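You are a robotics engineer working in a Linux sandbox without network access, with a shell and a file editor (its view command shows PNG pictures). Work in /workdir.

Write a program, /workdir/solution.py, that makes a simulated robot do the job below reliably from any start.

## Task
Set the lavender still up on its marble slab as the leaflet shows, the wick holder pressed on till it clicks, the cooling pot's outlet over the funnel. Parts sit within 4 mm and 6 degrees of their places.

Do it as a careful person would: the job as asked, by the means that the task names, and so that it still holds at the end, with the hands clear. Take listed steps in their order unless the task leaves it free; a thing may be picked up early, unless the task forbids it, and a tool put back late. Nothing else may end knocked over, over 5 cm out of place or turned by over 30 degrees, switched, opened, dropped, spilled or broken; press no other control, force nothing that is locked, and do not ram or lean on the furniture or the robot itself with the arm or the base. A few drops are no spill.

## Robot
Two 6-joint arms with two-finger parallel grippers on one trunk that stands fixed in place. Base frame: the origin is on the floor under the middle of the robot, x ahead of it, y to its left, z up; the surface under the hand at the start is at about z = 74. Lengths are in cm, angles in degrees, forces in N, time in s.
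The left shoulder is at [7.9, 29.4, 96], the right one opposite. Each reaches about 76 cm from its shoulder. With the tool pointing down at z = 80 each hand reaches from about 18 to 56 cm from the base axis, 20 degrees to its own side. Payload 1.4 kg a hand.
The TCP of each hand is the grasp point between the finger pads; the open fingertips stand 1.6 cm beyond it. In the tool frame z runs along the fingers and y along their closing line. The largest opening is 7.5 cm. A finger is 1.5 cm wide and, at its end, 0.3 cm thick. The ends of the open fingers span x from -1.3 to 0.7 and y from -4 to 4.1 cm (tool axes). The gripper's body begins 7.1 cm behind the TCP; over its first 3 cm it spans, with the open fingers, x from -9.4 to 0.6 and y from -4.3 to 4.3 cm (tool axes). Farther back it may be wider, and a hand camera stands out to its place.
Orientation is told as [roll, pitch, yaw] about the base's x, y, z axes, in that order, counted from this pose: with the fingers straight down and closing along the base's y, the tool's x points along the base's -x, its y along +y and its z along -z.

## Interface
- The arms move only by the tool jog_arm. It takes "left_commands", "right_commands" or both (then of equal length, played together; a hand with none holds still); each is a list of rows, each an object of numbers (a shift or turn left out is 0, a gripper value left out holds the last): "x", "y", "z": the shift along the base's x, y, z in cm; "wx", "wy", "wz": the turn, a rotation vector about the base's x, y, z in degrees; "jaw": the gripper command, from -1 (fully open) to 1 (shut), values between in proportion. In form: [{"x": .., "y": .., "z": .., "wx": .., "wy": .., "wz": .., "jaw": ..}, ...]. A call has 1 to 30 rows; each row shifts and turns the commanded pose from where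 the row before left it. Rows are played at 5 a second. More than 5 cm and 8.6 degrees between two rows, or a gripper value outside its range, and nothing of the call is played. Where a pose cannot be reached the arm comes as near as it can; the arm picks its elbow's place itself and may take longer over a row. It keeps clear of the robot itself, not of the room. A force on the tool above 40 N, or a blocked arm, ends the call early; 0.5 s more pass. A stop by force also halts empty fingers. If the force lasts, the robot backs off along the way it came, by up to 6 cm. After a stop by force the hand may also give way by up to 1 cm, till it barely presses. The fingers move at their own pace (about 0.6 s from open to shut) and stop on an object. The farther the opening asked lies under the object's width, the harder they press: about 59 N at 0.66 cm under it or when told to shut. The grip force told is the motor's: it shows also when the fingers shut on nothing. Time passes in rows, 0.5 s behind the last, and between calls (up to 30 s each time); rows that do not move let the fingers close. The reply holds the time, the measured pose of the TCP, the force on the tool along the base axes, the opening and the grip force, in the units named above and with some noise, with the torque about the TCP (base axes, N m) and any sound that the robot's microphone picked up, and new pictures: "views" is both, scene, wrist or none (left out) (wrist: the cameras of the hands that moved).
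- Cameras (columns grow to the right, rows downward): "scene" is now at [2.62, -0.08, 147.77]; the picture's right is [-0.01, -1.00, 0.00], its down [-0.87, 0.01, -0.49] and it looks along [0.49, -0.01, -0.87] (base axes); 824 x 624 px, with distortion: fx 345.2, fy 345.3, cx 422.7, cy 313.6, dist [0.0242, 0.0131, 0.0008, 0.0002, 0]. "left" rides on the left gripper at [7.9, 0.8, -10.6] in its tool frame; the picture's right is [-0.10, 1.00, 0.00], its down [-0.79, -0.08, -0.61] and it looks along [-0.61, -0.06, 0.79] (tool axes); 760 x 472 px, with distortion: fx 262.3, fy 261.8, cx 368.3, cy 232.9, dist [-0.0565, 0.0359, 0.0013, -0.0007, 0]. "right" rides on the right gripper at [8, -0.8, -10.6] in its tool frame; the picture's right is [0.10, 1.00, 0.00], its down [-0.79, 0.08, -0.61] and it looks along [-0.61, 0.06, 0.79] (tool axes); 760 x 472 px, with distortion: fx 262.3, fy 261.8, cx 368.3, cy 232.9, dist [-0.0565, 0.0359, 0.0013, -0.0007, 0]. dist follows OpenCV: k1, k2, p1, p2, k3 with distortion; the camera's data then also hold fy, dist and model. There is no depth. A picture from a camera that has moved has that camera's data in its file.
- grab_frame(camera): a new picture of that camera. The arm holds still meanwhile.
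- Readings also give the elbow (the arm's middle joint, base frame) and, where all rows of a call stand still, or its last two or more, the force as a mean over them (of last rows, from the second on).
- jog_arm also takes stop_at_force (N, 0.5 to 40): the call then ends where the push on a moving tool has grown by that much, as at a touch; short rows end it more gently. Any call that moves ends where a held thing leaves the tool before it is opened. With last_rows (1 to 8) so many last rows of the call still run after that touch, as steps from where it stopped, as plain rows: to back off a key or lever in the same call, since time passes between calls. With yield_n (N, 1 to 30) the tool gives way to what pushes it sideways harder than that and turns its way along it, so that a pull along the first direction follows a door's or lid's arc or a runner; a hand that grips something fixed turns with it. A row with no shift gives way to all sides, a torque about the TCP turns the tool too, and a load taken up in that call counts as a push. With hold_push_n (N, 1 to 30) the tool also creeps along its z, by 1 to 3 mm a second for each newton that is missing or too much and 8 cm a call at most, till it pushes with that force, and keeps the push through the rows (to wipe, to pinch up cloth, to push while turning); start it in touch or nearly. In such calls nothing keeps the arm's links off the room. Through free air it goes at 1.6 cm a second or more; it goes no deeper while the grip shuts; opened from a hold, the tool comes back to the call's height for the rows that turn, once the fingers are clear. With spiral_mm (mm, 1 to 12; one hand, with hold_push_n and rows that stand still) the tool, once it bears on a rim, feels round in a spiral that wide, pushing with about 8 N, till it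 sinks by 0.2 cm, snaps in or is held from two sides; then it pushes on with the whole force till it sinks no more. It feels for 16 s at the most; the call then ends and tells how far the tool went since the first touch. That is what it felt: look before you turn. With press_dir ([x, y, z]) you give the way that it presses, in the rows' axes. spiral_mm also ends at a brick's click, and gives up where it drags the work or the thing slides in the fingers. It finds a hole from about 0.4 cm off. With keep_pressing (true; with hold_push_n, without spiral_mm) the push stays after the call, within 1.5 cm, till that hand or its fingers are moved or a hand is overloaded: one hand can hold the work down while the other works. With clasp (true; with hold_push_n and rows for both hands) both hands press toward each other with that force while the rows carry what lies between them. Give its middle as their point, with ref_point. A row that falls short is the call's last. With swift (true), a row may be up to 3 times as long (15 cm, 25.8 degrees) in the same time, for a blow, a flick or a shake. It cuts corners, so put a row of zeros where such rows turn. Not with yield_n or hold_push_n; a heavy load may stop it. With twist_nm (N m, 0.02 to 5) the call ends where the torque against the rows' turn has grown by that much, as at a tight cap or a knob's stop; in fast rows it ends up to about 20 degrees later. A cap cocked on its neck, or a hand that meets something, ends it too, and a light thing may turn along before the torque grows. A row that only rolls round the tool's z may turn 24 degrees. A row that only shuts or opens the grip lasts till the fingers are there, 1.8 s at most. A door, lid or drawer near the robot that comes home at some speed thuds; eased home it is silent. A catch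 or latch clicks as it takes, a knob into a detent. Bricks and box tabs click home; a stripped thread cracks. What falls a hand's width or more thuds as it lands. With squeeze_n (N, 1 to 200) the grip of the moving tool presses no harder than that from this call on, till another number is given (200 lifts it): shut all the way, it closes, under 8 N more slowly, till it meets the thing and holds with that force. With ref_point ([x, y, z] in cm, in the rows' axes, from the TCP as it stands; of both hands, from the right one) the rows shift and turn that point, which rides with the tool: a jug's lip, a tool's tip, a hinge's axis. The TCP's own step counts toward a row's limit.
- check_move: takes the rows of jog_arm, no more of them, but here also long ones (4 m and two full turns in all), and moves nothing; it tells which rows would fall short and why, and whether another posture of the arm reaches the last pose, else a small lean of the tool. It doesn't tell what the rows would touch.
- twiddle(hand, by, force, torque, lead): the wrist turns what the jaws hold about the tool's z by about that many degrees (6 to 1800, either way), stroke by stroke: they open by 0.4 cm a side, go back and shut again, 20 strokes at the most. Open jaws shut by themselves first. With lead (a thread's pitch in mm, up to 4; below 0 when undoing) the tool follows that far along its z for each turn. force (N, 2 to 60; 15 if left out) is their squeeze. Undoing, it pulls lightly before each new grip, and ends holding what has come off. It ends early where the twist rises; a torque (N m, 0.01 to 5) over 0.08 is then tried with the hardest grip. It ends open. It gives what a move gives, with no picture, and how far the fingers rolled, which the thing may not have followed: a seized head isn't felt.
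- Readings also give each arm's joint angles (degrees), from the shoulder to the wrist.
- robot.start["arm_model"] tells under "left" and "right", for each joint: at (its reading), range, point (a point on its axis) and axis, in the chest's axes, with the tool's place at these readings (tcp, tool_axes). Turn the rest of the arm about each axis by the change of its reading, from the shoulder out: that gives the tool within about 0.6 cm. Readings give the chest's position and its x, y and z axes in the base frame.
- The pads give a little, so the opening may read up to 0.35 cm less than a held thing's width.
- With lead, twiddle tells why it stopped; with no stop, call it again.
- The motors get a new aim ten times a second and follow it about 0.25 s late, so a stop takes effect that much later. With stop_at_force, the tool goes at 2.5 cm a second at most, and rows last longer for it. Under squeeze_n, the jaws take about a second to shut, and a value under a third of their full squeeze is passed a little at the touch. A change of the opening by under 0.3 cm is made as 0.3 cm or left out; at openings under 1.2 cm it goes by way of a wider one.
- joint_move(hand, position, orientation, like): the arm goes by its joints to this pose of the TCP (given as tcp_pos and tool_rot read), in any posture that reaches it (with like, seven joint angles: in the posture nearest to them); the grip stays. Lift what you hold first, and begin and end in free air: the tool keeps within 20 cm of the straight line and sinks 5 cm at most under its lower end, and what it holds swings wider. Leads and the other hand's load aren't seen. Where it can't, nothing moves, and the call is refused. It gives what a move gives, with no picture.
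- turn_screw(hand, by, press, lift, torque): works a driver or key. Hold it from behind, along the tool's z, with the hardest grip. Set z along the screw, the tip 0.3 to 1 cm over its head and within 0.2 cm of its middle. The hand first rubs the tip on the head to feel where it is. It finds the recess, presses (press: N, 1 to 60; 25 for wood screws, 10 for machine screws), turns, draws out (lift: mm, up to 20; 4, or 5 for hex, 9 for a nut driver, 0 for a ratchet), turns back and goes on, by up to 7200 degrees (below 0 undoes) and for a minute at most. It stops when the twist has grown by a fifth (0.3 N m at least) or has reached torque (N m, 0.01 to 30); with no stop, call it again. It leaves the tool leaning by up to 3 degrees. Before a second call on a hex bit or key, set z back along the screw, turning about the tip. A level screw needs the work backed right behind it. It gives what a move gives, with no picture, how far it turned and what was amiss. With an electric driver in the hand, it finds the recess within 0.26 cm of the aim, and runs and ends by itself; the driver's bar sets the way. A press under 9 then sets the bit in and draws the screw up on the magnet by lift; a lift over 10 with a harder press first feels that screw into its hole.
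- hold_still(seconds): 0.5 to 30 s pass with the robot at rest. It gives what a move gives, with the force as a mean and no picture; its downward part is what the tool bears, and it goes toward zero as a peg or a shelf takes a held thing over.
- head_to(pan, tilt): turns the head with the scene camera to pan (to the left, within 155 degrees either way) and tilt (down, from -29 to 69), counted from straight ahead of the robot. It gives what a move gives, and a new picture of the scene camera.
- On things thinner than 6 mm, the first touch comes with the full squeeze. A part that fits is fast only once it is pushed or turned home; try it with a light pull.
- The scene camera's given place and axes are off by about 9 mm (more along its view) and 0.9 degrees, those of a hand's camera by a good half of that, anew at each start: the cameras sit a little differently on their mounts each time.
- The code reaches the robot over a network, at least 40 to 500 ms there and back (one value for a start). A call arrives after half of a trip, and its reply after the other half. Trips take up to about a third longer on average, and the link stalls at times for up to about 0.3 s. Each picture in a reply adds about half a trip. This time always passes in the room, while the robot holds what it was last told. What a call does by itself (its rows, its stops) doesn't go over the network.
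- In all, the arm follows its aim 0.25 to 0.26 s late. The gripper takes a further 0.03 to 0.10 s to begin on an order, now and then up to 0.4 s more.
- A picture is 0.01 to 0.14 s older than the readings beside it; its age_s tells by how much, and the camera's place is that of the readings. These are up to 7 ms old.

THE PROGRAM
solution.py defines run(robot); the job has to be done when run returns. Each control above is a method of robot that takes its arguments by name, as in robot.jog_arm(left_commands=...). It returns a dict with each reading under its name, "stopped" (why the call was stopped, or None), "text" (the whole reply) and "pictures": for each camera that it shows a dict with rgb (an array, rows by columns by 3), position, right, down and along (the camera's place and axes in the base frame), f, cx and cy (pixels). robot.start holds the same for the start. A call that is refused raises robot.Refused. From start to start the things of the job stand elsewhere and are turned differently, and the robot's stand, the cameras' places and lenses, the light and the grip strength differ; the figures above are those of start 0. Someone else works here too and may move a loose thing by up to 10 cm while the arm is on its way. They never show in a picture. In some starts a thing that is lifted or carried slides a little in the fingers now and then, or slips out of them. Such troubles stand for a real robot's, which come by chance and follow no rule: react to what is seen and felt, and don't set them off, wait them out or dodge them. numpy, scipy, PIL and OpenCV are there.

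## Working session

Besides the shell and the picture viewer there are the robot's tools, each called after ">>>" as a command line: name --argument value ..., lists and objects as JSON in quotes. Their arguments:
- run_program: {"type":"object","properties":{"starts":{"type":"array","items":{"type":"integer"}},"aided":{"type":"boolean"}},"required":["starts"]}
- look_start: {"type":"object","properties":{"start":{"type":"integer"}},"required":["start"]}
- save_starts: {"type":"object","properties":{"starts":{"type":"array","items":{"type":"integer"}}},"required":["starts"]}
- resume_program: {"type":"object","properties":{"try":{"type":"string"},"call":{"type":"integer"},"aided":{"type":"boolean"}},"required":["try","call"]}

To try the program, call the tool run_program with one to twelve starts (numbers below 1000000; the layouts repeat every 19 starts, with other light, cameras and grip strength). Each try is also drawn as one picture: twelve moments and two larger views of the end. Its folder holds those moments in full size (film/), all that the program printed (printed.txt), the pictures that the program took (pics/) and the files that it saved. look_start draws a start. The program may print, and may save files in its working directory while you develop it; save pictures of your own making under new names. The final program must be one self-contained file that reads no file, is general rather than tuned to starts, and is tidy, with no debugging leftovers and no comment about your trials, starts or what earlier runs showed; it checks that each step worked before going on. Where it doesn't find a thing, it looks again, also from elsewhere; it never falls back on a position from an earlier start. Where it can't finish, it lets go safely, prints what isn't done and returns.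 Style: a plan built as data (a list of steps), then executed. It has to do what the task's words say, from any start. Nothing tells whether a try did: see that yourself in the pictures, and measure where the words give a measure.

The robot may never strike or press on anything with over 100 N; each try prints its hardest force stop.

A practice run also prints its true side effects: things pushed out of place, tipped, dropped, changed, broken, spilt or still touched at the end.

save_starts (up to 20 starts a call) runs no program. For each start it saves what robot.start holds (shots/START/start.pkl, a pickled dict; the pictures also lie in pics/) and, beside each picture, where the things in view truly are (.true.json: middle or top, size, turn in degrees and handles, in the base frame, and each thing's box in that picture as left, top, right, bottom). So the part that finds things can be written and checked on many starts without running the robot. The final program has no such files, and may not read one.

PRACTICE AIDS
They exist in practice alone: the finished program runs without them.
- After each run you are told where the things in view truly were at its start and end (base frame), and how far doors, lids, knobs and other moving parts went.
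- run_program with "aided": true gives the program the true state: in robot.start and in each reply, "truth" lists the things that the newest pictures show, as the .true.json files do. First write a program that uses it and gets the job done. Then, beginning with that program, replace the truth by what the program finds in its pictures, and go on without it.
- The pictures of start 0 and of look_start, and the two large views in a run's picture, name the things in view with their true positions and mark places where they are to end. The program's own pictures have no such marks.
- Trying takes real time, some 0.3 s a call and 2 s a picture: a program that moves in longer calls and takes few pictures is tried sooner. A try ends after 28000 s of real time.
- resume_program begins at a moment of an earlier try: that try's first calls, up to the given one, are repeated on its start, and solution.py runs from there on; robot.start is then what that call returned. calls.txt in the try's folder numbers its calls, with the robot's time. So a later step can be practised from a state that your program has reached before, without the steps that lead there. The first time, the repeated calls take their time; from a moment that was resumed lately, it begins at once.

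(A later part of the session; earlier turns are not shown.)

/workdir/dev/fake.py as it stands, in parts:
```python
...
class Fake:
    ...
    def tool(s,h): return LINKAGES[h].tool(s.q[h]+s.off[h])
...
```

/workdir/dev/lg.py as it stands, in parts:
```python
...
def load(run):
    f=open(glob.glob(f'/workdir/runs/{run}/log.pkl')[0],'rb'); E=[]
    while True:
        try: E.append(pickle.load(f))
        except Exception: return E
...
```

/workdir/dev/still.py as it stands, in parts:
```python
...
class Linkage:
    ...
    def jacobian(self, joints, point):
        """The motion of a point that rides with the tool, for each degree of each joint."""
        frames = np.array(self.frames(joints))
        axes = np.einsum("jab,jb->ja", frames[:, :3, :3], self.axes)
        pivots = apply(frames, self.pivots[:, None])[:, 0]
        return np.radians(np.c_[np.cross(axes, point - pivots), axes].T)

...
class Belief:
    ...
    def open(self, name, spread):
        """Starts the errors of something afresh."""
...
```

```bash
cd /workdir/dev; cat src/80_job.py logger.py lg.py sv.py stiff.py fake.py
```

```text
# ------------------------------------------------------------------------------------ the job

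# Tool poses from which the left hand surveys its side of the table: x, y, z, azimuth, pitch.
VANTAGES = [(38, 26, 101, -20, 10), (49, 40, 97, 35, 30), (43, 6, 99, -55, 35), (33, 22, 95, 25, -10)]
UNSEEN_TABLE = Part("table", [Block("table", (26, -60, TABLE), (90, 60, TABLE + 13)),
                              Block("table", (60, -45, TABLE), (90, 45, TABLE + 30))])
SHOVED = spreads((1.0, 1.0, 0), (0, 0, 0))
SETTLED = spreads(0.3, (5, 5, 2))


class Lost(Trouble):
    """A part is not where it was believed to be."""


class Job:
    """Works through the plan with both arms, one at a time."""

    def __init__(self, robot):
        self.robot, self.scene, self.random = robot, Scene(), np.random.default_rng(0)
        self.arms = {hand: Arm(robot, self.scene, hand) for hand in SIDES}
        self.done = []

    # Moving about.

    def held(self, arm):
        return next((name for name in self.scene.things if self.scene.carriers[name] == arm.hand), None)

    def go(self, arm, posture, opening=None, look=False):
        """Takes an arm, with what it holds, to a posture along a free route."""
        if not arm.in_step:
            arm.catch_up()
        held = self.held(arm)
        load = apply(self.scene.frames[held], KIT[held].skin) if held else np.zeros((0, 3))
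        things = self.scene.placed(held) if "leaflet" in self.scene.things else [(UNSEEN_TABLE, np.eye(4))]
        room = Room(self.scene, arm.hand, things, max(arm.opening, opening or 0), load, self.arms[OTHER[arm.hand]].joints)
        arm.travel(*room.route(arm.joints, posture, self.random), opening=opening, look=look)

    def park(self, arm):
        if abs(arm.joints - PARKED[arm.hand]).max() > 4:
            self.go(arm, PARKED[arm.hand])

    # Looking.

    def study(self, arm, doubts=None):
        """Learns from the picture that came with the arm's last move."""
        camera = arm.hand + " camera"
        return self.scene.see(self.scene.view(camera, arm.reply["pictures"][arm.hand]), camera, doubts)

    def sight(self, arm, name, doubt):
        """Studies the last picture, which has to show the named part."""
        found = self.study(arm, {name: doubt}).get(name)
        if not found or found.quality < SEEN:
            raise Lost(f"the {name} is not where it should be")

    def survey_from_head(self, names):
        for arm in self.arms.values():
            self.park(arm)
        picture = self.robot.head_to(pan=0, tilt=57)["pictures"]["scene"]
        if "head" not in self.scene.frames:
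            self.scene.put("head", View(picture).eye, spreads((0.7, 0.7, 0.9), 0.7))
        self.search(self.scene.view("head", picture), "head", names)

    def search(self, view, camera, names):
        known = {name: self.scene.frame(name) for name in self.scene.things if name not in names}
        for name, frame in survey(view, [name for name in names if name != "pipe"], known).items():
            self.scene.add(name, frame)
            if name == "pipe rest" and "pipe" in names:
                self.scene.add("pipe", frame @ pose(PIPE_AT_REST.seat))
        self.scene.see(view, camera)

    def get_to_know(self):
        """Finds all parts, and the errors of each arm from how the table looks to its camera."""
        for arm in self.arms.values():
            self.scene.see_fingers(arm.hand, self.robot.start["pictures"][arm.hand])
        self.survey_from_head(list(KIT))
        for hand, arm in self.arms.items():
            for x, y, z, azimuth, pitch in VANTAGES:
                side = SIDES[hand]
                self.go(arm, arm.posture(pose((x, y * side, z), aim(float(azimuth * side), float(pitch)))), WIDEST, True)
                self.scene.see_fingers(hand, arm.reply["pictures"][hand])
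                self.study(arm)
            self.park(arm)

    # Taking and giving.

    def pick(self, arm, transfer):
        name, grip, scene = transfer.step.part, transfer.grip, self.scene

        def tool(lift):
            return raised(scene.frame(name) @ transfer.tool, lift)

        self.park(self.arms[OTHER[arm.hand]])
        self.go(arm, arm.posture(tool(transfer.rise)), grip.opening, look=True)
        self.sight(arm, name, SHOVED)
        arm.glide(tool(transfer.rise - 1), tool(0.7), look=True)
        self.sight(arm, name, SHOVED / 10)
        arm.glide(tool(0), stride=0.5)
        arm.trim(tool(0), PAD, np.array([1, 1, 0.8, 3, 3, 3]), 0.17, tries=2)
        arm.set_opening(0, squeeze_n=grip.squeeze)
        if not -0.5 < arm.opening - grip.width < 0.35:
            raise Trouble(f"the fingers did not close on the {name} as they should")
        scene.hand_over(name, arm.hand)
        scene.doubt(name, spreads((0.05, 0.15, 0.05), (1.5, 1, 1.5 * bool(KIT[name].period))))
        arm.glide(raised(arm.tool, 1.2), raised(arm.tool, transfer.rise), look=True)
        self.sight(arm, name, IN_FINGERS)

    def place(self, arm, transfer):
        step, scene = transfer.step, self.scene
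        name, feet = step.part, KIT[step.part].feet
        weights = np.r_[1, 1, 0.45, 3, 3, 0.5 + 2.5 * bool(KIT[name].period)]
        weights[3:] += norm(feet[-1] - feet[0]) / 3

        def tool(lift):
            return raised(seat(scene, step, transfer.turn), lift) @ np.linalg.inv(scene.frames[name])

        def trim(lift, tolerance, tries):
            return arm.trim(tool(lift), apply(scene.frames[name], feet).mean(0), weights, tolerance, tries)

        def height():
            return (apply(scene.frame(name), feet) - apply(seat(scene, step, transfer.turn), feet))[:, 2].max()

        def watch():
            scene.doubt(name, spreads(0.03, (0.3, 0.5, 0.3 * bool(KIT[name].period))))
            self.sight(arm, name, IN_FINGERS)

        self.go(arm, arm.posture(tool(step.approach)), look=True)
        watch()
        for _ in range(4):
            arm.glide(tool(step.approach - 0.7), tool(step.depth + 0.4), look=True)
            watch()
            trim(step.depth + 0.3, 0.11, 4)
            for lift in np.r_[np.arange(step.depth - 0.9, 0.8, -2.0), 0]:
                arm.glide(tool(lift), stride=0.5, look=lift == 0)
                if lift and height() > lift + 0.5:
                    break
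                if lift:
                    trim(lift, 0.15, 2)
            else:
                watch()
                if height() > 0.15:
                    arm.glide(tool(-0.1), stride=0.5)
                if step.clicks:
                    self.press(arm, step)
                    watch()
                if height() < 0.27:
                    break
            arm.glide(raised(arm.tool, step.approach - 0.7 - height()))
        else:
            raise Trouble(f"the {name} does not go into its seat")
        scene.hand_over(name, None)
        scene.doubt(name, spreads(0.08, (1, 1, 0.5 * bool(KIT[name].period))))
        arm.set_opening(transfer.grip.opening)
        arm.glide(raised(arm.tool, transfer.rise), look=True)
        self.sight(arm, name, SETTLED)
        goal = seat(scene, step, transfer.turn)
        off = apply(scene.frame(name), feet) - apply(goal, feet)
        if norm(off[:, :2]).max() > 0.38 or abs(off[:, 2]).max() > 0.3 or lean(scene.frame(name)) > 5:
            raise Trouble(f"the {name} does not sit right")
        goal = standing(goal[:3, 3], heading(scene.frame(name)[:3, 0]))
        scene.tie(name, step.onto, goal, spreads((0.15, 0.15, 0.05), (0.5, 0.5, 10)))

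    def press(self, arm, step):
        arm.jog([{"z": 0.0}] * 25, hold_push_n=30, press_dir=[0, 0, -1], views="wrist")
        arm.command, arm.in_step = arm.joints, False

    def carry_out(self, step):
        while True:
            transfer = next_transfer(self.scene, step, self.random)
            self.pick(self.arms[transfer.hand], transfer)
            self.place(self.arms[transfer.hand], transfer)
            if transfer.step == step:
                return


def run(robot):
    job = Job(robot)
    try:
        job.get_to_know()
        for step in PLAN:
            job.carry_out(step)
            job.done.append(step)
    except Trouble as trouble:
        print("Stopped:", trouble)
"""dev wrapper: runs still.run and logs"""
import sys,os,time,pickle,copy,traceback,cv2,numpy as np
import still as S
from lay import NAMES
def run(robot):
    t0=time.time(); f=open('log.pkl','wb'); st={'truth':{}, 'n':0,'step':'','pic':None}
    def put(*e): pickle.dump(e,f); f.flush()
    def truth(r):
        T={NAMES[t['name']]:t for t in r.get('truth',None) or [] if t['name'] in NAMES}; st['truth']=T; return T
    class Spy:
        Refused=robot.Refused; start=robot.start
        def __getattr__(s,name):
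            def call(**k):
                r=getattr(robot,name)(**k); st['n']+=1; st['time']=r.get('time')
                put('call',st['n'],st['step'],name,k,{a:b for a,b in r.items() if a not in('pictures','truth')},truth(r) if r.get('pictures') else None,time.time()-t0,sys._getframe(1).f_code.co_name,stack()); return r
            return call
    def stack(): return '/'.join(x.name for x in traceback.extract_stack() if x.filename.endswith('still.py') and x.name not in('run','jog','follow'))
    view,see,nt=S.Scene.view,S.Scene.see,S.next_transfer
    def view2(s,camera,picture): st['pic']=picture; return view(s,camera,picture)
    def see2(s,v,camera,doubts=None,*a,**k):
        before=pickle.dumps(s); fits=see(s,v,camera,doubts,*a,**k); p=dict(st['pic']); p['rgb']=cv2.imencode('.png',p['rgb'])[1]
        put('see',st['n'],st['step'],camera,p,before,doubts,{n:(x.quality,x.surprise,x.outline.share) for n,x in fits.items()},{n:s.frame(n) for n in list(s.frames)+list(S.SIDES)},st['truth'],stack()); return fits
    def nt2(scene,step,*a,**k):
        st['step']=step.part; t=nt(scene,step,*a,**k); put('plan',st['n'],step.part,t); return t
    S.Scene.view,S.Scene.see,S.next_transfer=view2,see2,nt2
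    def pr(*a): put('print',st['n'],st['step'],' '.join(map(str,a))); print(f'[{st["n"]}]',*a)
    S.print=pr
    try: S.run(Spy())
    except Exception: print(traceback.format_exc())
    print('calls',st['n'],'sim',st.get('time'),'real',round(time.time()-t0))
from kitfit import *
import glob
def load(run):
    f=open(glob.glob(f'/workdir/runs/{run}/log.pkl')[0],'rb'); E=[]
    while True:
        try: E.append(pickle.load(f))
        except Exception: return E
def pic(e):
    p=dict(e[4]); p['rgb']=cv2.imdecode(p['rgb'],1); return p
def centre(n,F):
    k=KIT[n]; c={'pot':(1.93,0,3.75),'pipe':(6.75,0,4.75),'pipe rest':(6.75,-2.5,3.24),'slab':(0,0,1)}.get(n,(0,0,k.height/2)); return apply(F,np.array(c,float))[0]
def show(E,lo=0,hi=9999,calls=True):
    for e in E:
        if not lo<=e[1]<=hi: continue
        if e[0]=='call' and calls:
            _,n,step,name,k,r,T,rt,_,stack=e; h=k.get('hand') or ('left' if 'left_commands' in k else 'right'); rows=k.get(h+'_commands',[])
            extra=[l for l in r['text'].split('\n') if not re.match(r'(time|left_|right_|chest|head pan|picture|left joints|right joints)',l)]
            print(f'{n} t{r["time"]:.0f} r{rt:.0f} {stack.split("/",1)[-1]} {len(rows)}r',{a:b for a,b in k.items() if a in('hold_push_n','squeeze_n')} or '',np.array(r[h+'_tcp_pos']),'F',np.round(r[h+'_ft_force']),'w',r[h+'_gripper_width'],' '.join(extra)[:300])
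        if e[0]=='see':
            _,n,step,cam,p,before,doubts,Q,F,T,stack=e; o=f'   see{n} '+' '.join(f'{a[:3]}{q*100:.0f}'+(f'/{s:.0f}' if s>6 else '') for a,(q,s,sh) in Q.items() if sh>.3 or a==step)
            st=next((s for s in PLAN if s.part==step),None)
            if st and step in T and step in F:
                ref=st.onto if st.onto in T and 'place' in stack else 'slab'
                if ref in T:
                    tr=np.array(T[step]['centre'])-T[ref]['centre']; es=centre(step,F[step])-centre(ref,F[ref]); o+=f' | true-{ref[:3]} {tr} err {es-tr} tilt {T[step].get("tilt")}/{lean(F[step]):.1f}'
            print(o)
        if e[0]=='plan': t=e[3]; print(f'PLAN {e[2]} onto {t.step.onto} {t.hand} cost {t.cost:.1f} pitch {np.degrees(np.arccos(-t.tool[2,2])):.0f} turn {t.turn}')
        if e[0]=='print': print('PRINT',e[3])
if __name__=='__main__':
    show(load(sys.argv[1]),*[int(a) for a in sys.argv[2:]])
from lg import *
def draw(e,names=None,crop=None,k=1.0):
    p=pic(e); v=View(p); F=e[8]; v.eye=F[e[3]]; im=(255*(p['rgb']/255)**.75).astype('uint8'); im=cv2.resize(im,None,fx=k,fy=k,interpolation=cv2.INTER_CUBIC)
    if e[3]!='head': h=e[3].split()[0]; v.mask_fingers(F[h],pickle.loads(e[5]).openings[h])
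    for n in F:
        if n in KIT and (names is None or n in names):
            o=Outline(v,KIT[n],F[n],[(KIT[m],F[m]) for m in F if m in KIT and m!=n])
            if len(o.rows):
                for q in o.drawn(F[n])[0]: cv2.circle(im,tuple(int(x) for x in ((q+.5)*k-.5)*16),12,(0,255,0),-1,cv2.LINE_AA,4)
    if crop: im=im[int(crop[1]*k):int(crop[3]*k),int(crop[0]*k):int(crop[2]*k)]
    im=np.ascontiguousarray(im[::-1,::-1] if e[3]!='head' else im); cv2.putText(im,f'{e[1]} {e[2]}',(5,18),0,.55,(255,255,0),1); return im
if __name__=='__main__':
    ims=[]; C={}
    for a in sys.argv[1:]:
        run,ns=a.split(':'); E=load(run)
        for n in ns.split(','):
            for e in E:
                if e[0]=='see' and e[1]==int(n.rstrip('wn')): ims.append(cv2.resize(draw(e,() if 'n' in n else None),(560,420),interpolation=cv2.INTER_AREA) if 'w' in n or e[3]=='head' else draw(e,() if 'n' in n else None,crop=(168,40,568,340),k=1.4))
    save('../pics/a.png',ims,3 if len(ims)>4 else 2)
from lg import *
def tcp(r,h): return pose(r[h+'_tcp_pos'],Rotation.from_euler('xyz',r[h+'_tool_rot'],degrees=True).as_matrix()@POINTING_DOWN)
def track(run):
    cmd={}; out=[]
    for e in load(run):
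        if e[0]!='call': continue
        _,n,step,name,k,r,T,rt,_,stack=e
        if name=='joint_move': cmd[k['hand']]=pose(k['position'],Rotation.from_euler('xyz',k['orientation'],degrees=True).as_matrix()@POINTING_DOWN)
        if name!='jog_arm': continue
        h='left' if 'left_commands' in k else 'right'
        if 'hold_push_n' in k or r['stopped']: cmd.pop(h,None)
        if h not in cmd: continue
        for row in k[h+'_commands']: cmd[h]=nudged(cmd[h],np.array([row.get(a,0) for a in ROW_KEYS])*np.repeat([1,np.pi/180],3))
        lk=LINKAGES[h]; q=lk.solve(tcp(r,h)); J=np.degrees(lk.jacobian(q,tcp(r,h)[:3,3])); J[:3]/=100
        out.append(dict(n=n,step=step,h=h,stack=stack,q=q,lag=lk.solve(cmd[h])-q,tau=J.T@np.r_[r[h+'_ft_force'],r[h+'_wrist_torque']],J=J,w=r[h+'_gripper_width']))
    return out
if __name__=='__main__':
    D=[d for s in (0,1,3,4) for d in track(f'010_start{s}')]
    A=np.array([d['lag'] for d in D]); B=np.array([d['tau'] for d in D])
    for j in range(6):
        c=np.polyfit(A[:,j],B[:,j],1); print(j,c,np.degrees(c[0]),np.std(B[:,j]-np.polyval(c,A[:,j])),np.ptp(A[:,j]))
    for d in track('010_start3'):
        if d['n']>60: print(d['n'],d['stack'][-20:],d['lag'],d['tau'],d['J'][2])
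"""offline stand-in: friction model, mocked vision"""
from feas import *
import feas, time, traceback
PIC={k:{a:b for a,b in p.items()} for k,p in pickle.load(open('../shots/0/start.pkl','rb'))['pictures'].items()}
class Fake:
    class Refused(Exception): pass
    def __init__(s,seed):
        s.rng=r=np.random.default_rng(seed); s.W=frames(L[seed%19]); st=pickle.load(open(f'../shots/{seed%19}/start.pkl','rb'))
        s.q={h:np.delete(st[h+'_joint angles'],2) for h in SIDES}; s.cmd={h:LINKAGES[h].tool(s.q[h]) for h in SIDES}; s.off={h:np.clip(r.normal(0,1.8,6),-4,4) for h in SIDES}
        s.mount={h:nudged(MOUNTS[h],r.normal(0,[.3]*3+[.003]*3)) for h in SIDES}; s.w={h:7.5 for h in SIDES}; s.held={h:None for h in SIDES}; s.t=0; s.pics=0; s.calls=0; s.low=(9,''); s.notes=[]
        s.head=View(PIC['scene']).eye; s.true_head=nudged(s.head,r.normal(0,[.5]*3+[.008]*3)); s.start=s.reply(SIDES)
    def tool(s,h): return LINKAGES[h].tool(s.q[h]+s.off[h])
    def reply(s,cams=()):
        s.calls+=1; s.t+=.7; R={'stopped':None,'text':'','time':s.t,'pictures':{}}
        for h in SIDES:
            T=LINKAGES[h].tool(s.q[h]); R[h+'_tcp_pos']=T[:3,3].round(2); R[h+'_tool_rot']=Rotation.from_matrix(T[:3,:3]@POINTING_DOWN).as_euler('xyz',degrees=True).round(1); R[h+'_gripper_width']=s.w[h]
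            if s.held[h]: s.W[s.held[h][0]]=s.tool(h)@s.held[h][1]
        for c in cams: s.pics+=1; R['pictures'][c]=dict(PIC[c],true=(s.true_head if c=='scene' else s.tool(c)@s.mount[c],dict(s.W),None if c=='scene' else s.tool(c)))
        return R
    def head_to(s,pan,tilt): return s.reply(['scene'])
    def hold_still(s,seconds): return s.reply()
    def joint_move(s,hand,position,orientation,like):
        s.cmd[hand]=pose(position,Rotation.from_euler('xyz',orientation,degrees=True).as_matrix()@POINTING_DOWN); return s.reply()
    def jog_arm(s,left_commands=None,right_commands=None,views=None,hold_push_n=None,**k):
        h='left' if left_commands else 'right'; rows=left_commands or right_commands; assert 1<=len(rows)<=30; lk=LINKAGES[h]; band=FRICTION_LAG+s.rng.normal(0,JITTER); path=[]
        for r in rows:
            m=np.array([r.get(a,0) for a in ROW_KEYS]); assert norm(m[:3])<=5 and norm(m[3:])<=8.6; s.cmd[h]=nudged(s.cmd[h],m*np.repeat([1,np.pi/180],3)); c=lk.solve(s.cmd[h])-SAG; s.t+=.2
            assert np.isfinite(c).all()
            s.q[h]=np.clip(s.q[h],c-band,c+band); path.append(s.q[h]+s.off[h])
            if 'jaw' in r: s.jaw(h,(1-r['jaw'])*3.75)
        hd=s.held[h]; sc=S.Scene(); room=Room(sc,h,[(KIT[n],F) for n,F in s.W.items() if not(hd and n==hd[0])],s.w[h],other_posture=s.q[OTHER[h]]); g=room.gaps(np.array(path))[1]
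        if g.min()<s.low[0]: s.low=(round(g.min(),2),np.unravel_index(g.argmin(),g.shape)[1].item(),s.now)
        if hold_push_n and hd: s.q[h]=lk.solve(raised(s.tool(h),s.W['burner'][2,3]+2.4-(s.tool(h)@hd[1])[2,3]))-s.off[h]; R=s.reply([h] if views else ()); R['text']='sound: a click'; return R
        return s.reply([h] if views else ())
    def jaw(s,h,w):
        T=s.tool(h); s.t+=.5
        if w<.1 and not s.held[h]:
            for n,F in s.W.items():
                for g in KIT[n].grips:
                    p=local(F,apply(T,PAD+[0,-g.beside,0]))[0]
                    if norm(p[:2])<.6 and abs(p[2]-g.tips-.8)<.9:
                        rel=np.linalg.inv(T)@F; rel[1,3]-=local(T,apply(F,np.array([0,0,p[2]])))[0,1]+g.beside; s.held[h]=(n,rel); s.w[h]=g.width-.1; return
        if s.held[h]:
            if w<s.w[h]: return
            n=s.held[h][0]; F=T@s.held[h][1]; s.held[h]=None; z=74; e=None
            for st in PLAN+[PIPE_AT_REST]:
                a=apply(s.W[st.onto],np.array(st.seat))[0]
                if st.part==n and norm(a-F[:3,3])<1.5: z=a[2]; e=F[:3,3]-a
            if e is None or norm(e[:2])>.2 or abs(e[2])>.3: s.notes.append(f'{n}:{e if e is None else e.round(2)}')
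            s.W[n]=standing((*F[:2,3],z),heading(F[:3,0]))
        s.w[h]=w
    now=''
class MockView(View):
    def __init__(s,p):
        s.true=p.get('true'); s.rgb=p['rgb']; s.dist=np.array(p['dist'],float); s.focal=np.array([p['f'],p['fy']]); s.centre=np.array([p['cx'],p['cy']])
        s.eye=pose(p['position'],Rotation.from_matrix(np.array([p['right'],p['down'],p['along']]).T).as_matrix()); s.tones=np.ones((472,760,1),np.float32); s.free=np.pad(np.ones(np.subtract(s.rgb.shape[:2],6),np.uint8),3)
def mock_fit(view,part,expected,spread,others=()):
    eye,W,tool=view.true; F=tool if part is Fingers else W[next(n for n in KIT if KIT[n] is part)]; F=view.eye@np.linalg.inv(eye)@F
    if part is not Fingers and not part.period: F=F@standing((0,0,0),heading(local(F,expected[:3,0][None]+F[:3,3])[0]))
    o=Outline(view,part,expected,others)
    if not o.enough: return None
    J=o.drawn(expected)[2]; info=(J.T*o.weights*.5)@J; K=np.linalg.inv(spread+np.diag(np.repeat([.02,.002],3)**2)); z=motion_between(expected,F)
    d=np.linalg.solve(info+K,info@z+J.T@(np.sqrt(o.weights*.5)*np.random.normal(0,.7,len(J)))); su=d@K@d
    return Fit(nudged(expected,d),info,K@d,.55 if su<40 else .1,su,o)
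def mock_survey(view,names,known):
    eye,W,_=view.true; out={}
    for n in names:
        F=W[n]; m=apply(F,KIT[n].mark); p=view.pixels(apply(view.eye@np.linalg.inv(eye),m)); out[n]=pose(view.meeting(p,m[0,2])[0]-m[0])@F
    return out
S.View=MockView; S.fit=mock_fit; S.survey=mock_survey; S.turned_right=lambda v,n,f:(f,0)
def one(seed):
    R=Fake(seed); t0=time.time(); out=[]; nt=S.next_transfer
    def spy(scene,step,*a,**k):
        R.now=step.part; t=nt(scene,step,*a,**k); out.append(f'{step.part[:2]}{"" if t.step==step else "*"}{t.hand[0]}{np.degrees(np.arccos(-t.tool[2,2])):.0f}'+(f'({t.cost:.0f})' if t.cost>3.5 else '')); return t
    S.next_transfer=spy; S.print=lambda *a:out.append('['+' '.join(map(str,a))+']')
    try: S.run(R)
    except Exception: out.append(traceback.format_exc())
    S.next_transfer=nt
    return f'{seed} '+' '.join(out)+f' | sim {R.t:.0f} calls {R.calls} pics {R.pics} cpu {time.time()-t0:.0f} low {R.low}'
if __name__=='__main__':
    with Pool(2) as p:
        for r in p.imap(one,[int(a) for a in sys.argv[1:]]): print(r,flush=True)
```

View /workdir/start0/pics/000_scene.png

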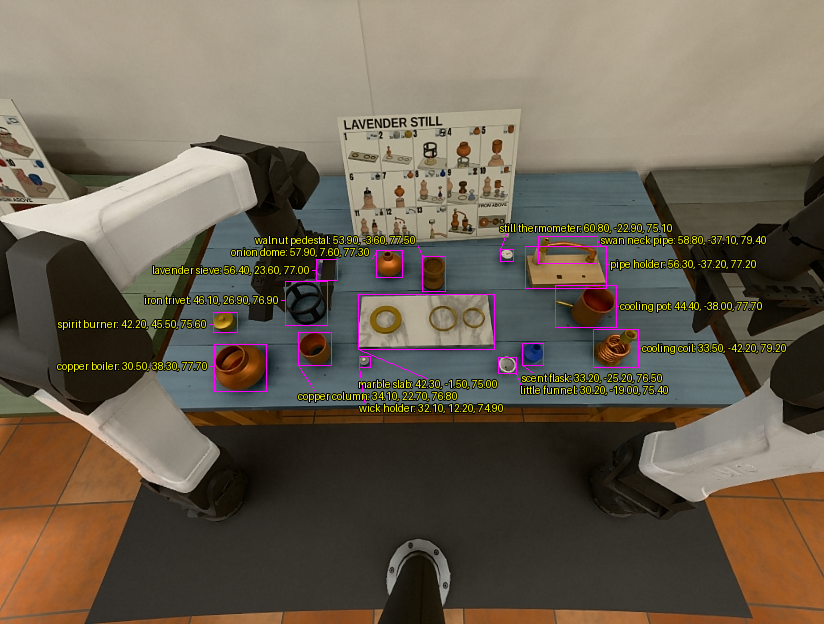

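```bash
cd /workdir/dev; export OMP_NUM_THREADS=1 OPENBLAS_NUM_THREADS=1; cat kitfit.py | head -40; cat lay.py; cat feas.py | head -30; ls ../runs/010_start3; python lg.py 010_start3 40 90
```

```text
import os,re,sys,pickle,numpy as np,cv2
import still as S
from still import *
from lay import NAMES
from vis0 import save
np.set_printoptions(precision=2,suppress=True,linewidth=170)
TOK=re.compile(r'\b([rza])(\d+\.\d+)')
class Spec:
    def __init__(s,name,text):
        s.name=name; s.text=text; s.keys=list(dict.fromkeys(m.group(0) for m in TOK.finditer(text))); s.x0=np.array([float(k[1:]) for k in s.keys]); s.x=s.x0.copy()
        s.code=compile(TOK.sub(lambda m:f'X[{s.keys.index(m.group(0))}]',text),'k','eval'); s.update()
    def shapes(s,x): return eval(s.code,dict(vars(S),X=x))
    def update(s): s.part=Part("",s.shapes(s.x)); s.pert=[s.shapes(s.x+1e-6*e) for e in np.eye(len(s.x))]
    def out(s): return s.name+': '+TOK.sub(lambda m:m.group(1)+'%.3f'%s.x[s.keys.index(m.group(0))],s.text)
def load(path): return {l.split(':')[0]:Spec(l.split(':')[0],l.split(':',1)[1].strip()) for l in open(path) if l.strip()}
def truth_frame(n,t):
    c=np.array(t['centre']); yaw=t['yaw']; z=t['foot_top_z'][0]
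    if n=='pot': c=c-1.93*about(UP,yaw)[:,0]
    if n=='pipe': c=c-6.75*about(UP,yaw)[:,0]
    if n=='pipe rest': c=c-6.75*about(UP,yaw)[:,0]+2.5*about(UP,yaw)[:,1]
    return standing((c[0],c[1],z if n=='pipe' else 74.0),yaw)
def raw(shapes,eye,gap):
    return np.vstack([apply(s.frame,s.edges(local(s.frame,eye),gap)[:,:3]) for s in shapes])
def overlay(v,part,F,others=(),n=420,dots=True):
    c=apply(F,part.middle)[0]; half=part.radius*.95+.5
    C=v.eye[:3,3]; z=unit(c-C); x=unit(np.cross(z,UP)); y=np.cross(z,x); g=np.linspace(-half,half,n); P=c+g[None,:,None]*x+g[:,None,None]*y
    im=cv2.remap(v.rgb,*v.pixels(P).astype(np.float32).transpose(2,0,1),cv2.INTER_CUBIC); im=(255*np.clip(im/max(np.percentile(im,98),100),0,1)**.7).astype('uint8')
    if dots:
        o=Outline(v,part,F,others); X=apply(F,o.rows[:,:3])-C; X=X*(norm(c-C)/(X@z))[:,None]
        for a,b in zip(X@x,X@y): cv2.circle(im,(int((a+half)/2/half*(n-1)*16),int((b+half)/2/half*(n-1)*16)),18,(0,255,0),-1,cv2.LINE_AA,4)
    return im
def views():
    V=[]
    for tagw,f in ((0.6,'v9.pkl'),(7.5,'v5.pkl')):
        for s,h,pic,Tc,T,tag in pickle.load(open(f,'rb')): V.append((s,h,pic,Tc,{NAMES[k]:truth_frame(NAMES[k],t) for k,t in T.items() if k in NAMES},NAMES.get(tag,tag),tagw))
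    return V
def make(e,eye=None):
    v=View(e[2]); v.eye=e[3] if eye is None else eye; v.mask_fingers(v.eye@np.linalg.inv(MOUNTS[e[1]]),e[6]); v.free=cv2.erode(v.free,np.ones((5,5),np.uint8)); return v
import pickle,json,glob,numpy as np
NAMES={'marble slab':'slab','spirit burner':'burner','iron trivet':'trivet','copper boiler':'boiler','copper column':'column','lavender sieve':'sieve','onion dome':'dome','scent flask':'flask','little funnel':'funnel','walnut pedestal':'pedestal','cooling pot':'pot','cooling coil':'coil','swan neck pipe':'pipe','still thermometer':'thermometer','wick holder':'wick holder','pipe holder':'pipe rest','leaflet':'leaflet'}
def gather():
    L={}
    for s in range(19):
        T={}
        for f in glob.glob(f'/workdir/shots/{s}/pics/*.true.json'):
            j=json.load(open(f))
            for t in (j if isinstance(j,list) else j['things']): T[NAMES[t['name']]]=t
        for f in glob.glob(f'/workdir/runs/008_start{s+19}/log.pkl'):
            for t in pickle.load(open(f,'rb'))[0].values(): T[NAMES[t['name']]]=t
        L[s]=T
    return L
if __name__=='__main__':
    L=gather()
    for s,T in L.items(): print(s,[n for n in NAMES.values() if n not in T], T.get('leaflet',{}).get('centre'),T.get('leaflet',{}).get('yaw'),T.get('leaflet',{}).get('size'))
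    print(L[0]['pot'])
from kitfit import *
from lay import gather
from multiprocessing import Pool
import time
L=gather()
PARK={h:LINKAGES[h].solve(pose([25,48*s,100],aim(40.*s,0.))) for h,s in SIDES.items()}
def frames(T):
    W={n:truth_frame(n,t) for n,t in T.items() if n!='leaflet'}; W['pipe rest']=raised(W['pipe'],-.6)
    if 'leaflet' in T: t=T['leaflet']; W['leaflet']=standing((*t['centre'][:2],74),t['yaw'])@pose((0,-9.65,0))
    else: W['leaflet']=standing((max(66,apply(W['slab'],KIT['slab'].skin)[:,0].max()+8),0,74),-90)
    return W
def job(s):
    W=frames(L[s]); out=f'{s:2}'; t0=time.time()
    for st in PLAN:
        part=KIT[st.part]; G=W[st.onto]@pose(st.seat); G[:3,:3]=W['slab'][:3,:3]; best=(np.inf,); can=''
        for h in SIDES:
            o='left' if h=='right' else 'right'; c,r=LINKAGES[o].spheres(PARK[o],7.5); other=(c[-13:],r[-13:])
            for g in part.grips:
                P=PITCHES[PITCHES<=g.steepest]; tools=g.tools(AZIMUTHS[None],P[:,None]+0*AZIMUTHS)
                c1=awkwardness(Room(LINKAGES[h],[(KIT[n],F) for n,F in W.items()],other,g.opening),W[st.part]@tools,(0,1.5,4),0)
                c2=awkwardness(Room(LINKAGES[h],[(KIT[n],G if n==st.part else F) for n,F in W.items()],other,g.opening),G@tools,(0,1.5,st.depth+2.5),0)
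                c=np.min([c1+np.roll(c2,k,1) for k in range(0,36,max(1,part.period//10))],0)+(P[:,None]/50)**2
                i,j=np.unravel_index(c.argmin(),c.shape)
                if c[i,j]<best[0]: best=(c[i,j],h,P[i])
                if np.isfinite(c1).any(): can+=h[0]
                if np.isfinite(c2).any(): can+=h[0].upper()
        out+=f' {st.part[:3]}:'+(f'{best[1][0]}{best[2]:.0f}/{best[0]:.1f}' if np.isfinite(best[0]) else 'X'+''.join(sorted(set(can))))
        W[st.part]=G
    return out+f' {time.time()-t0:.0f}s'
if __name__=='__main__':
calls.txt
film
film.png
log.pkl
pics
printed.txt
solution.py
40 t127 r502 place/trim/trim 3r  [37.48  0.92 81.26] F [ 2. -1.  1.] w 1.99 
41 t129 r518 place/glide 6r  [37.41  1.   80.54] F [ 3. -1. 10.] w 1.99 
   see41 sla56 bur54 ped47 fla36 wic54 | true-bur [0.  0.  2.2] err [-0.06  0.05  0.06] tilt 1/0.5
42 t132 r535 place/glide 4r  [37.4   0.98 80.52] F [ 1. -0. 12.] w 1.99 
43 t138 r576 place/press 25r {'hold_push_n': 30} [37.32  0.97 79.44] F [-6.  6. 31.] w 1.99 heard: snap
   see43 sla14 bur18 fla18 wic55 | true-bur [0.  0.  1.7] err [-0.13 -0.02 -0.53] tilt 0/0.6
44 t140 r591 place/set_opening 1r  [37.93  1.5  79.48] F [-5.  8. 31.] w 4.05 
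45 t142 r606 place/glide 7r  [38.14  1.54 80.24] F [2. 0. 6.] w 4.07 
   see45 sla51 bur45 fla25 wic62 | true-bur [0.  0.  1.7] err [ 0.14 -0.22 -0.13] tilt 0/1.6
PLAN trivet onto slab left cost 0.9 pitch 15 turn 0.0
46 t145 r621 pick/go/catch_up 0r  [38.16  1.59 80.27] F [-1.  1.  4.] w 4.07 
47 t149 r637 pick/go/travel 14r  [37.45 12.59 84.67] F [ 3. -3. -1.] w 2.37 
   see47 sla56 boi29 col54 bur55 sie51 fla29 wic59 the60 tri53 | true-sla [-9.8 14.6  1.9] err [0.   0.08 0.03] tilt 0/0.0
48 t152 r650 pick/glide 7r  [37.96 12.92 81.04] F [-1. -0.  3.] w 2.37 
   see48 sla52 boi34 col52 bur59 sie41 fla24 wic59 tri54 | true-sla [-9.8 14.6  1.9] err [0.   0.08 0.02] tilt 0/0.0
49 t155 r659 pick/glide 4r  [37.84 13.   79.92] F [-1.  0.  2.] w 2.37 
50 t156 r663 pick/trim 3r  [37.99 12.98 80.22] F [ 3. -2. -2.] w 2.37 
51 t157 r668 pick/set_opening 1r {'squeeze_n': 60} [38.06 13.   80.21] F [ 4. -2.  1.] w 0.46 
52 t160 r681 pick/glide 7r  [37.77 13.13 84.16] F [ 1.  1. -6.] w 0.46 
   see52 sla53 col55 bur66 dom27 sie46 fla31 wic56 the56 tri51 | true-sla [-9.9 14.8  5.8] err [-0.1  -0.02  0.12] tilt 1/1.0
53 t165 r706 place/go/travel 19r  [33.3   1.09 87.28] F [-1.  0.  0.] w 0.46 
   see53 sla55/11 pip50 fla35 wic56 the41 tri44 | true-sla [-9.5  0.1  8.9] err [-0.04  0.07  0.15] tilt 2/1.7
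54 t169 r722 place/glide 8r  [33.01  0.41 82.39] F [0. 1. 0.] w 0.46 
   see54 sla48 bur34 fla38 wic54 the20 tri46 | true-sla [-9.7 -0.6  4. ] err [-0.08  0.03  0.08] tilt 1/0.9
55 t171 r731 place/trim/trim 3r  [33.38  0.21 82.39] F [ 2. -1. -0.] w 0.46 
56 t173 r737 place/trim/trim 3r  [33.34  0.27 82.32] F [ 0. -1. -0.] w 0.46 
57 t174 r743 place/trim/trim 3r  [33.33  0.33 82.24] F [ 0. -0. -1.] w 0.46 
58 t176 r749 place/trim/trim 3r  [33.38  0.35 82.38] F [ 3. -3. -2.] w 0.46 
59 t178 r759 place/glide 5r  [33.42  0.37 81.62] F [-0.  2.  6.] w 0.46 
   see59 sla52/11 fla36 wic48 the31 tri45 | true-sla [-9.4 -0.8  3.3] err [-0.04 -0.07  0.06] tilt 1/0.2
60 t180 r768 place/set_opening 1r  [33.65  0.15 81.66] F [0. 0. 1.] w 2.48 
61 t182 r775 place/glide 7r  [33.62  0.32 85.87] F [-0.  0. -4.] w 2.48 
   see61 sla54 bur36 ped50 fla27 wic46 the57 tri48 | true-sla [-9.4 -0.8  3.3] err [ 0.01 -0.04  0.  ] tilt 0/0.2
PLAN boiler onto trivet left cost 1.1 pitch 15 turn 320.0
62 t187 r791 pick/go/travel 12r  [51.52 18.66 86.64] F [-5.  1. -1.] w 7.46 
   see62 sla51 pip66 dom42 fla29 the51 boi38 | true-sla [ 4.5 16.1  2.7] err [ 0.01  0.06 -0.  ] tilt 0/0.0
63 t190 r801 pick/glide 8r  [51.62 18.78 82.52] F [-0. -1.  2.] w 7.46 
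   see63 sla45 pip62 dom46 fla32 the51 boi41 | true-sla [ 4.5 16.1  2.7] err [ 0.01  0.06 -0.  ] tilt 0/0.0
64 t193 r809 pick/glide 4r  [51.64 18.81 81.77] F [-0. -0.  2.] w 7.46 
65 t195 r816 pick/set_opening 1r {'squeeze_n': 40} [51.65 18.91 81.69] F [ 0. -0.  4.] w 5.75 
66 t197 r829 pick/glide 7r  [51.05 19.05 85.13] F [-0. -0. -5.] w 5.75 
   see66 sla50 pip71 dom43 fla33 the50 boi42 | true-sla [ 3.7 16.3  5.8] err [-0.  -0.   0.1] tilt 2/1.9
67 t201 r849 place/go/travel 13r  [37.05  1.66 89.94] F [ 5. -3. -3.] w 5.75 
   see67 sla53 pip61 ped47 fla28 the65 boi45 | true-tri [-0.4  0.6  7.3] err [-0.03  0.01  0.02] tilt 2/3.4
68 t204 r864 place/glide 5r  [37.31  1.07 88.91] F [ 3. -2.  4.] w 5.75 
   see68 sla52 tri40 pip66 ped50 fla26 the57 boi44 | true-tri [-0.2  0.3  6.3] err [ 0.09 -0.16  0.08] tilt 10/9.0
69 t207 r882 place/trim/trim 3r  [36.59  1.76 89.47] F [ 4. -4.  1.] w 5.75 
70 t209 r890 place/trim/trim 3r  [36.77  1.57 89.54] F [ 2. -1. -1.] w 5.73 
71 t210 r897 place/trim/trim 3r  [36.74  1.61 89.48] F [ 2. -2.  0.] w 5.73 
72 t212 r909 place/trim/trim 3r  [36.74  1.61 89.48] F [ 3. -2. -0.] w 5.73 
73 t214 r925 place/glide 5r  [37.21  1.34 89.09] F [-0.  0.  4.] w 5.73 
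   see73 sla56 tri48 pip63 pip44 coi31 ped41 the59 boi11 | true-tri [-0.1  0.1  6.3] err [ 0.22 -0.34  0.13] tilt 7/1.3
PRINT Stopped: the boiler is not where it should be
```

```bash
cd /workdir/dev; export OMP_NUM_THREADS=1 OPENBLAS_NUM_THREADS=1; cat ../solution.py; cat ../runs/011_start1/printed.txt | head -40; python stiff.py | cut -c1-200 | head -30
```

```text
import sys,pickle; sys.path.insert(0,'/workdir/dev')
from still import *
def run(robot):
    sc=Scene(); a=Arm(robot,sc,'left'); cmd=c0=pickle.load(open('/workdir/dev/cmd.pkl','rb')); q0=a.joints.copy(); lk=a.linkage; out=[]
    J=np.degrees(lk.jacobian(q0,lk.tool(q0)[:3,3])); J[:3]/=100; K=np.radians([80,80,80,40,20,20])
    def to(c):
        nonlocal cmd
        T=lk.tool(np.linspace(cmd,c,3)); rows=[dict(zip(ROW_KEYS,map(float,motion_between(x,y)*np.repeat([1,np.degrees(1)],3)))) for x,y in zip(T,T[1:])]
        a.jog(rows+[{'z':0.}]*4); cmd=c; r=a.reply; F=np.array(r.get('left_mean force',r['left_ft_force'])); out.append((c-a.joints,a.joints,F,np.array(r['left_wrist_torque'])))
        print(np.round(c-a.joints,2),r['left_tcp_pos'],F,r['left_wrist_torque'],'snap' in r['text'])
    try:
        for f in (5,10,15): to(c0+J.T@[0,0,-f,0,0,0]/K)
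        b=cmd
        for j,d in enumerate((2,2,2,4,5,5)):
            for s in (1,-1): to(b+s*d*np.eye(6)[j])
        for f in (15,20,25,30,15,0): to(c0+J.T@[0,0,-f,0,0,0]/K)
    except Trouble as t: print(t)
    pickle.dump(out,open('log.pkl','wb'))
[-0.33  4.06  1.6  -0.88 -0.89  0.84] [52.28, 2.41, 80.14] [-1.18  0.   10.89] [0.12, 0.05, 0.0] False
[-0.29  5.82  2.34  0.11 -0.81  0.61] [52.24, 2.43, 79.91] [-1.94  0.7  15.92] [0.08, 0.06, -0.04] False
[-0.3   7.61  3.14  1.02 -0.81  0.6 ] [52.2, 2.44, 79.73] [-3.26  1.63 20.13] [0.13, 0.06, 0.0] False
[ 1.08  7.52  3.32  0.93 -1.31  0.59] [52.01, 2.05, 79.73] [-3.19  4.64 20.74] [0.04, 0.06, -0.04] False
[-1.2   7.4   3.36  0.95  1.62 -0.11] [52.37, 2.66, 79.67] [-5.25  0.58 20.24] [0.1, 0.03, -0.06] False
[ 0.36  8.9   3.23  1.49  1.61 -0.14] [52.16, 2.31, 79.21] [-6.08  3.75 24.2 ] [0.08, 0.03, -0.03] True
[ 0.34  5.14  3.18  1.5   1.54 -0.07] [52.2, 2.29, 79.4] [-0.67  0.52 17.16] [0.09, 0.0, -0.03] False
[ 0.23  7.68  3.48  3.34  1.33 -0.07] [52.13, 2.29, 79.22] [-3.03  1.93 21.76] [0.04, 0.05, -0.01] False
[ 0.22  6.65  2.09  0.67  1.24 -0.09] [52.22, 2.25, 79.34] [-8.8   5.04 17.86] [-0.06, -0.19, 0.0] False
[ 0.23  6.6   4.11  4.49  1.24 -0.09] [52.16, 2.29, 79.29] [-0.27  0.18 19.5 ] [0.0, -0.1, -0.02] False
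[ 0.19  7.1   2.98 -2.07  1.21 -0.11] [52.22, 2.22, 79.31] [-3.53  2.14 22.63] [0.2, 0.08, 0.0] False
[-0.23  7.06  3.06  1.75  3.81 -0.3 ] [52.34, 2.49, 79.28] [-4.51  1.68 19.66] [-0.25, 0.12, -0.08] False
[ 0.12  7.09  2.94  1.86 -3.58  0.09] [52.12, 2.15, 79.28] [-3.83  3.04 19.33] [0.32, -0.13, 0.16] False
[0.14 7.1  2.92 1.89 0.39 2.19] [52.18, 2.23, 79.28] [-4.04  3.15 20.46] [0.22, -0.19, -0.18] False
[-0.01  7.02  3.11  1.7   0.87 -2.37] [52.25, 2.35, 79.27] [-5.59  2.57 19.93] [-0.25, 0.09, 0.15] False
[0.02 7.06 3.02 1.78 0.58 1.15] [52.24, 2.35, 79.27] [-4.57  3.87 19.15] [-0.03, 0.05, -0.13] False
[0.02 8.8  4.03 2.44 0.64 1.06] [52.19, 2.35, 79.12] [-4.47  2.89 24.05] [0.0, 0.05, -0.1] False
[ 0.03 10.03  4.85  2.89  0.7   0.98] [51.85, 2.54, 78.39] [-2.95  2.37 28.58] [0.04, 0.07, -0.08] False
the left arm was stopped: stopped in row 3 (left hand): the arm was blocked (hand on something outside); the commanded pose is now the measured one
0 [-0.43 -0.03] -24.547526970773326 0.23185564590989305 1.40861307598351
1 [-0.28 -0.09] -15.80804771251265 0.8257544128460361 5.431885995662078
2 [-1.   -0.02] -57.15192328990851 0.6021538912783699 3.7236985024911604
3 [-0.05  0.07] -3.07260085195685 0.727953342664715 4.94946175113143
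4 [-0.07  0.  ] -4.1517546930068825 0.11269493366653476 3.074502912565933
5 [-0.05  0.  ] -3.047175101597964 0.06485002919389277 2.7186103498801457
61 arry_out/place/glide [-0.1  -2.16 -1.05  0.87 -0.59  0.44] [ 0.03  1.44  1.04  0.1  -0.   -0.03] [-0.   -0.39 -0.27 -0.03  0.   -0.  ]
62 y_out/pick/go/travel [-0.34  1.54 -1.33  1.17  1.21  1.1 ] [ 0.37  0.77  1.69  1.2  -0.2  -0.01] [-0.   -0.45 -0.28 -0.04  0.    0.  ]
63 carry_out/pick/glide [-0.52  1.79  0.64 -1.09  1.09  0.8 ] [ 0.45 -0.77 -0.39  0.04 -0.19  0.01] [-0.   -0.45 -0.27 -0.04  0.   -0.  ]
64 carry_out/pick/glide [-0.41  1.8   0.52 -0.93  1.15  0.77] [ 0.28 -0.91 -0.5   0.01 -0.15  0.01] [-0.   -0.45 -0.27 -0.04  0.   -0.  ]
65 out/pick/set_opening [-0.37  1.83  0.26 -0.61  0.96  0.81] [ 0.28 -1.98 -1.27 -0.21 -0.2  -0.03] [-0.   -0.45 -0.27 -0.04  0.   -0.  ]
66 carry_out/pick/glide [-0.16 -2.69 -1.91  0.75  0.6   0.42] [ 0.12  1.98  1.23  0.07 -0.08 -0.02] [-0.   -0.44 -0.27 -0.03  0.   -0.  ]
67 _out/place/go/travel [ 0.17 -2.81  0.13  0.9   1.    0.67] [-0.27  0.75 -0.88 -1.32  0.06 -0.09] [-0.   -0.4  -0.28 -0.03  0.   -0.  ]
68 arry_out/place/glide [ 0.3   0.2   0.95 -0.9  -0.75  0.73] [-0.16 -1.66 -2.13 -0.95  0.25 -0.09] [-0.   -0.41 -0.28 -0.04  0.   -0.  ]
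69 _out/place/trim/trim [ 0.09 -1.6   0.94 -1.72 -0.81  1.01] [ 0.18 -0.71 -2.18 -1.4  -0.09 -0.06] [-0.   -0.4  -0.31 -0.07  0.   -0.  ]
70 _out/place/trim/trim [ 0.18 -0.86  0.31 -2.03 -0.52  0.99] [-0.43  0.14 -0.49 -0.44  0.22 -0.09] [-0.   -0.4  -0.31 -0.08  0.   -0.  ]
71 _out/place/trim/trim [ 0.18 -0.9   0.31 -2.18 -0.53  1.16] [-0.02 -0.16 -0.86 -0.55  0.01 -0.09] [-0.   -0.4  -0.31 -0.08  0.   -0.  ]
72 _out/place/trim/trim [ 0.18 -0.88  0.4  -2.3  -0.48  1.3 ] [-0.1  -0.03 -1.04 -0.76  0.04 -0.09] [-0.   -0.4  -0.31 -0.08  0.   -0.  ]
73 arry_out/place/glide [-0.52  1.69  0.88 -1.21 -1.72 -0.89] [-0.08 -1.41 -0.94 -0.12  0.05  0.08] [-0.   -0.4  -0.32 -0.08  0.   -0.  ]
```

```bash
cd /workdir/dev; export OMP_NUM_THREADS=1 OPENBLAS_NUM_THREADS=1; cat > t4.py <<'E'
from stiff import *
out=pickle.load(open('../runs/011_start1/log.pkl','rb')); lk=LINKAGES['left']; A=[];B=[]
for lag,q,F,T in out:
    J=np.degrees(lk.jacobian(q,lk.tool(q)[:3,3])); J[:3]/=100; tau=-J.T@np.r_[F,T]; A.append(lag);B.append(tau); print(lag,tau,J[2],q)
A=np.array(A);B=np.array(B)
for j in range(6):
    c=np.polyfit(A[:,j],B[:,j],1); print(j,c,np.degrees(c[0]),np.std(B[:,j]-np.polyval(c,A[:,j])))
E
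python t4.py
```

```text
[-0.33  4.06  1.6  -0.88 -0.89  0.84] [-0.33  5.38  2.95  0.46  0.03  0.01] [-0.   -0.52 -0.31 -0.07 -0.    0.  ] [30.77 52.3  71.63 28.27 89.89 -0.03]
[-0.29  5.82  2.34  0.11 -0.81  0.61] [-0.25  7.83  4.18  0.6   0.06  0.03] [-0.   -0.52 -0.31 -0.07 -0.    0.  ] [30.73 52.39 72.01 27.8  89.81  0.2 ]
[-0.3   7.61  3.14  1.02 -0.81  0.6 ] [-0.15  9.72  4.92  0.51 -0.01  0.02] [-0.   -0.52 -0.31 -0.07 -0.    0.  ] [30.74 52.46 72.31 27.42 89.81  0.21]
[ 1.08  7.52  3.32  0.93 -1.31  0.59] [ 1.2   9.84  4.67  0.25 -0.38  0.14] [-0.   -0.52 -0.31 -0.07  0.   -0.  ] [31.36 52.56 72.14 27.51 90.32  0.23]
[-1.2   7.4   3.36  0.95  1.62 -0.11] [-1.23  9.62  4.6   0.27  0.48 -0.05] [-0.   -0.52 -0.31 -0.07 -0.01  0.  ] [29.64 52.67 72.1  27.49 87.38  0.92]
[ 0.36  8.9   3.23  1.49  1.61 -0.14] [ 0.02 11.28  5.03  0.02  0.14  0.  ] [-0.   -0.52 -0.31 -0.07 -0.01  0.  ] [30.08 53.17 72.23 26.95 87.4   0.96]
[ 0.34  5.14  3.18  1.5   1.54 -0.07] [0.02 8.72 4.97 1.02 0.05 0.03] [-0.   -0.52 -0.31 -0.07 -0.01  0.  ] [30.1  52.94 72.28 26.94 87.47  0.89]
[ 0.23  7.68  3.48  3.34  1.33 -0.07] [ 0.04 10.61  5.48  0.76  0.13 -0.02] [-0.   -0.52 -0.31 -0.08 -0.01  0.  ] [30.2  52.39 73.97 25.1  87.68  0.88]
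[ 0.22  6.65  2.09  0.67  1.24 -0.09] [-0.11  7.78  2.39 -0.89  0.12 -0.01] [-0.   -0.52 -0.31 -0.07 -0.01  0.  ] [30.22 53.42 71.37 27.77 87.77  0.9 ]
[ 0.23  6.6   4.11  4.49  1.24 -0.09] [-0.01 10.14  5.95  1.39  0.09  0.01] [-0.   -0.52 -0.31 -0.07 -0.01  0.  ] [30.21 53.47 71.34 27.95 87.76  0.9 ]
[ 0.19  7.1   2.98 -2.07  1.21 -0.11] [ 0.01 10.89  5.47  0.55  0.03  0.02] [-0.   -0.52 -0.31 -0.07 -0.01  0.  ] [30.25 52.98 72.48 26.51 87.79  0.93]
[-0.23  7.06  3.06  1.75  3.81 -0.3 ] [-0.54  9.43  4.54  0.37  0.43 -0.1 ] [-0.   -0.52 -0.31 -0.07 -0.    0.  ] [30.66 53.02 72.39 26.69 90.19  1.12]
[ 0.12  7.09  2.94  1.86 -3.58  0.09] [ 0.5   9.17  4.32  0.25 -0.35  0.01] [-0.   -0.52 -0.31 -0.07 -0.01  0.  ] [30.32 52.98 72.51 26.58 87.58  0.73]
[0.14 7.1  2.92 1.89 0.39 2.19] [ 0.15  9.82  4.7   0.38 -0.14  0.29] [-0.   -0.52 -0.31 -0.07 -0.01  0.  ] [30.3  52.97 72.54 26.55 88.62  3.63]
[-0.01  7.02  3.11  1.7   0.87 -2.37] [-0.21  9.37  4.19  0.09  0.35 -0.3 ] [-0.   -0.52 -0.31 -0.07 -0.    0.  ] [30.45 53.05 72.34 26.74 88.14 -1.82]
[0.02 7.06 3.02 1.78 0.58 1.15] [0.4  8.92 3.94 0.01 0.02 0.11] [-0.   -0.52 -0.31 -0.07 -0.    0.  ] [30.42 53.01 72.44 26.66 88.42 -0.34]
[0.02 8.8  4.03 2.44 0.64 1.06] [-0.   11.52  5.6   0.48  0.14  0.06] [-0.   -0.52 -0.31 -0.07 -0.    0.  ] [30.42 53.13 72.54 26.53 88.37 -0.25]
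[ 0.03 10.03  4.85  2.89  0.7   0.98] [ 0.2  13.96  7.29  1.01  0.07  0.06] [-0.   -0.51 -0.3  -0.07 -0.    0.  ] [30.41 53.76 72.84 26.61 88.31 -0.17]
0 [ 0.95 -0.05] 54.378903901900195 0.22281785877444898
1 [1.21 1.02] 69.30481317802634 0.7184531394039497
2 [1.35 0.46] 77.60977460467714 0.4397418517808175
3 [0.12 0.24] 7.003122037193225 0.4424087666396653
4 [0.11 0.01] 6.215863315393397 0.13443156247785384
5 [ 0.12 -0.01] 6.608672841773521 0.04265070632746058
```

```bash
cd /workdir/dev; export OMP_NUM_THREADS=1 OPENBLAS_NUM_THREADS=1; python sv.py 010_start3:62,62n,67,73
```

```text
(no output)
```

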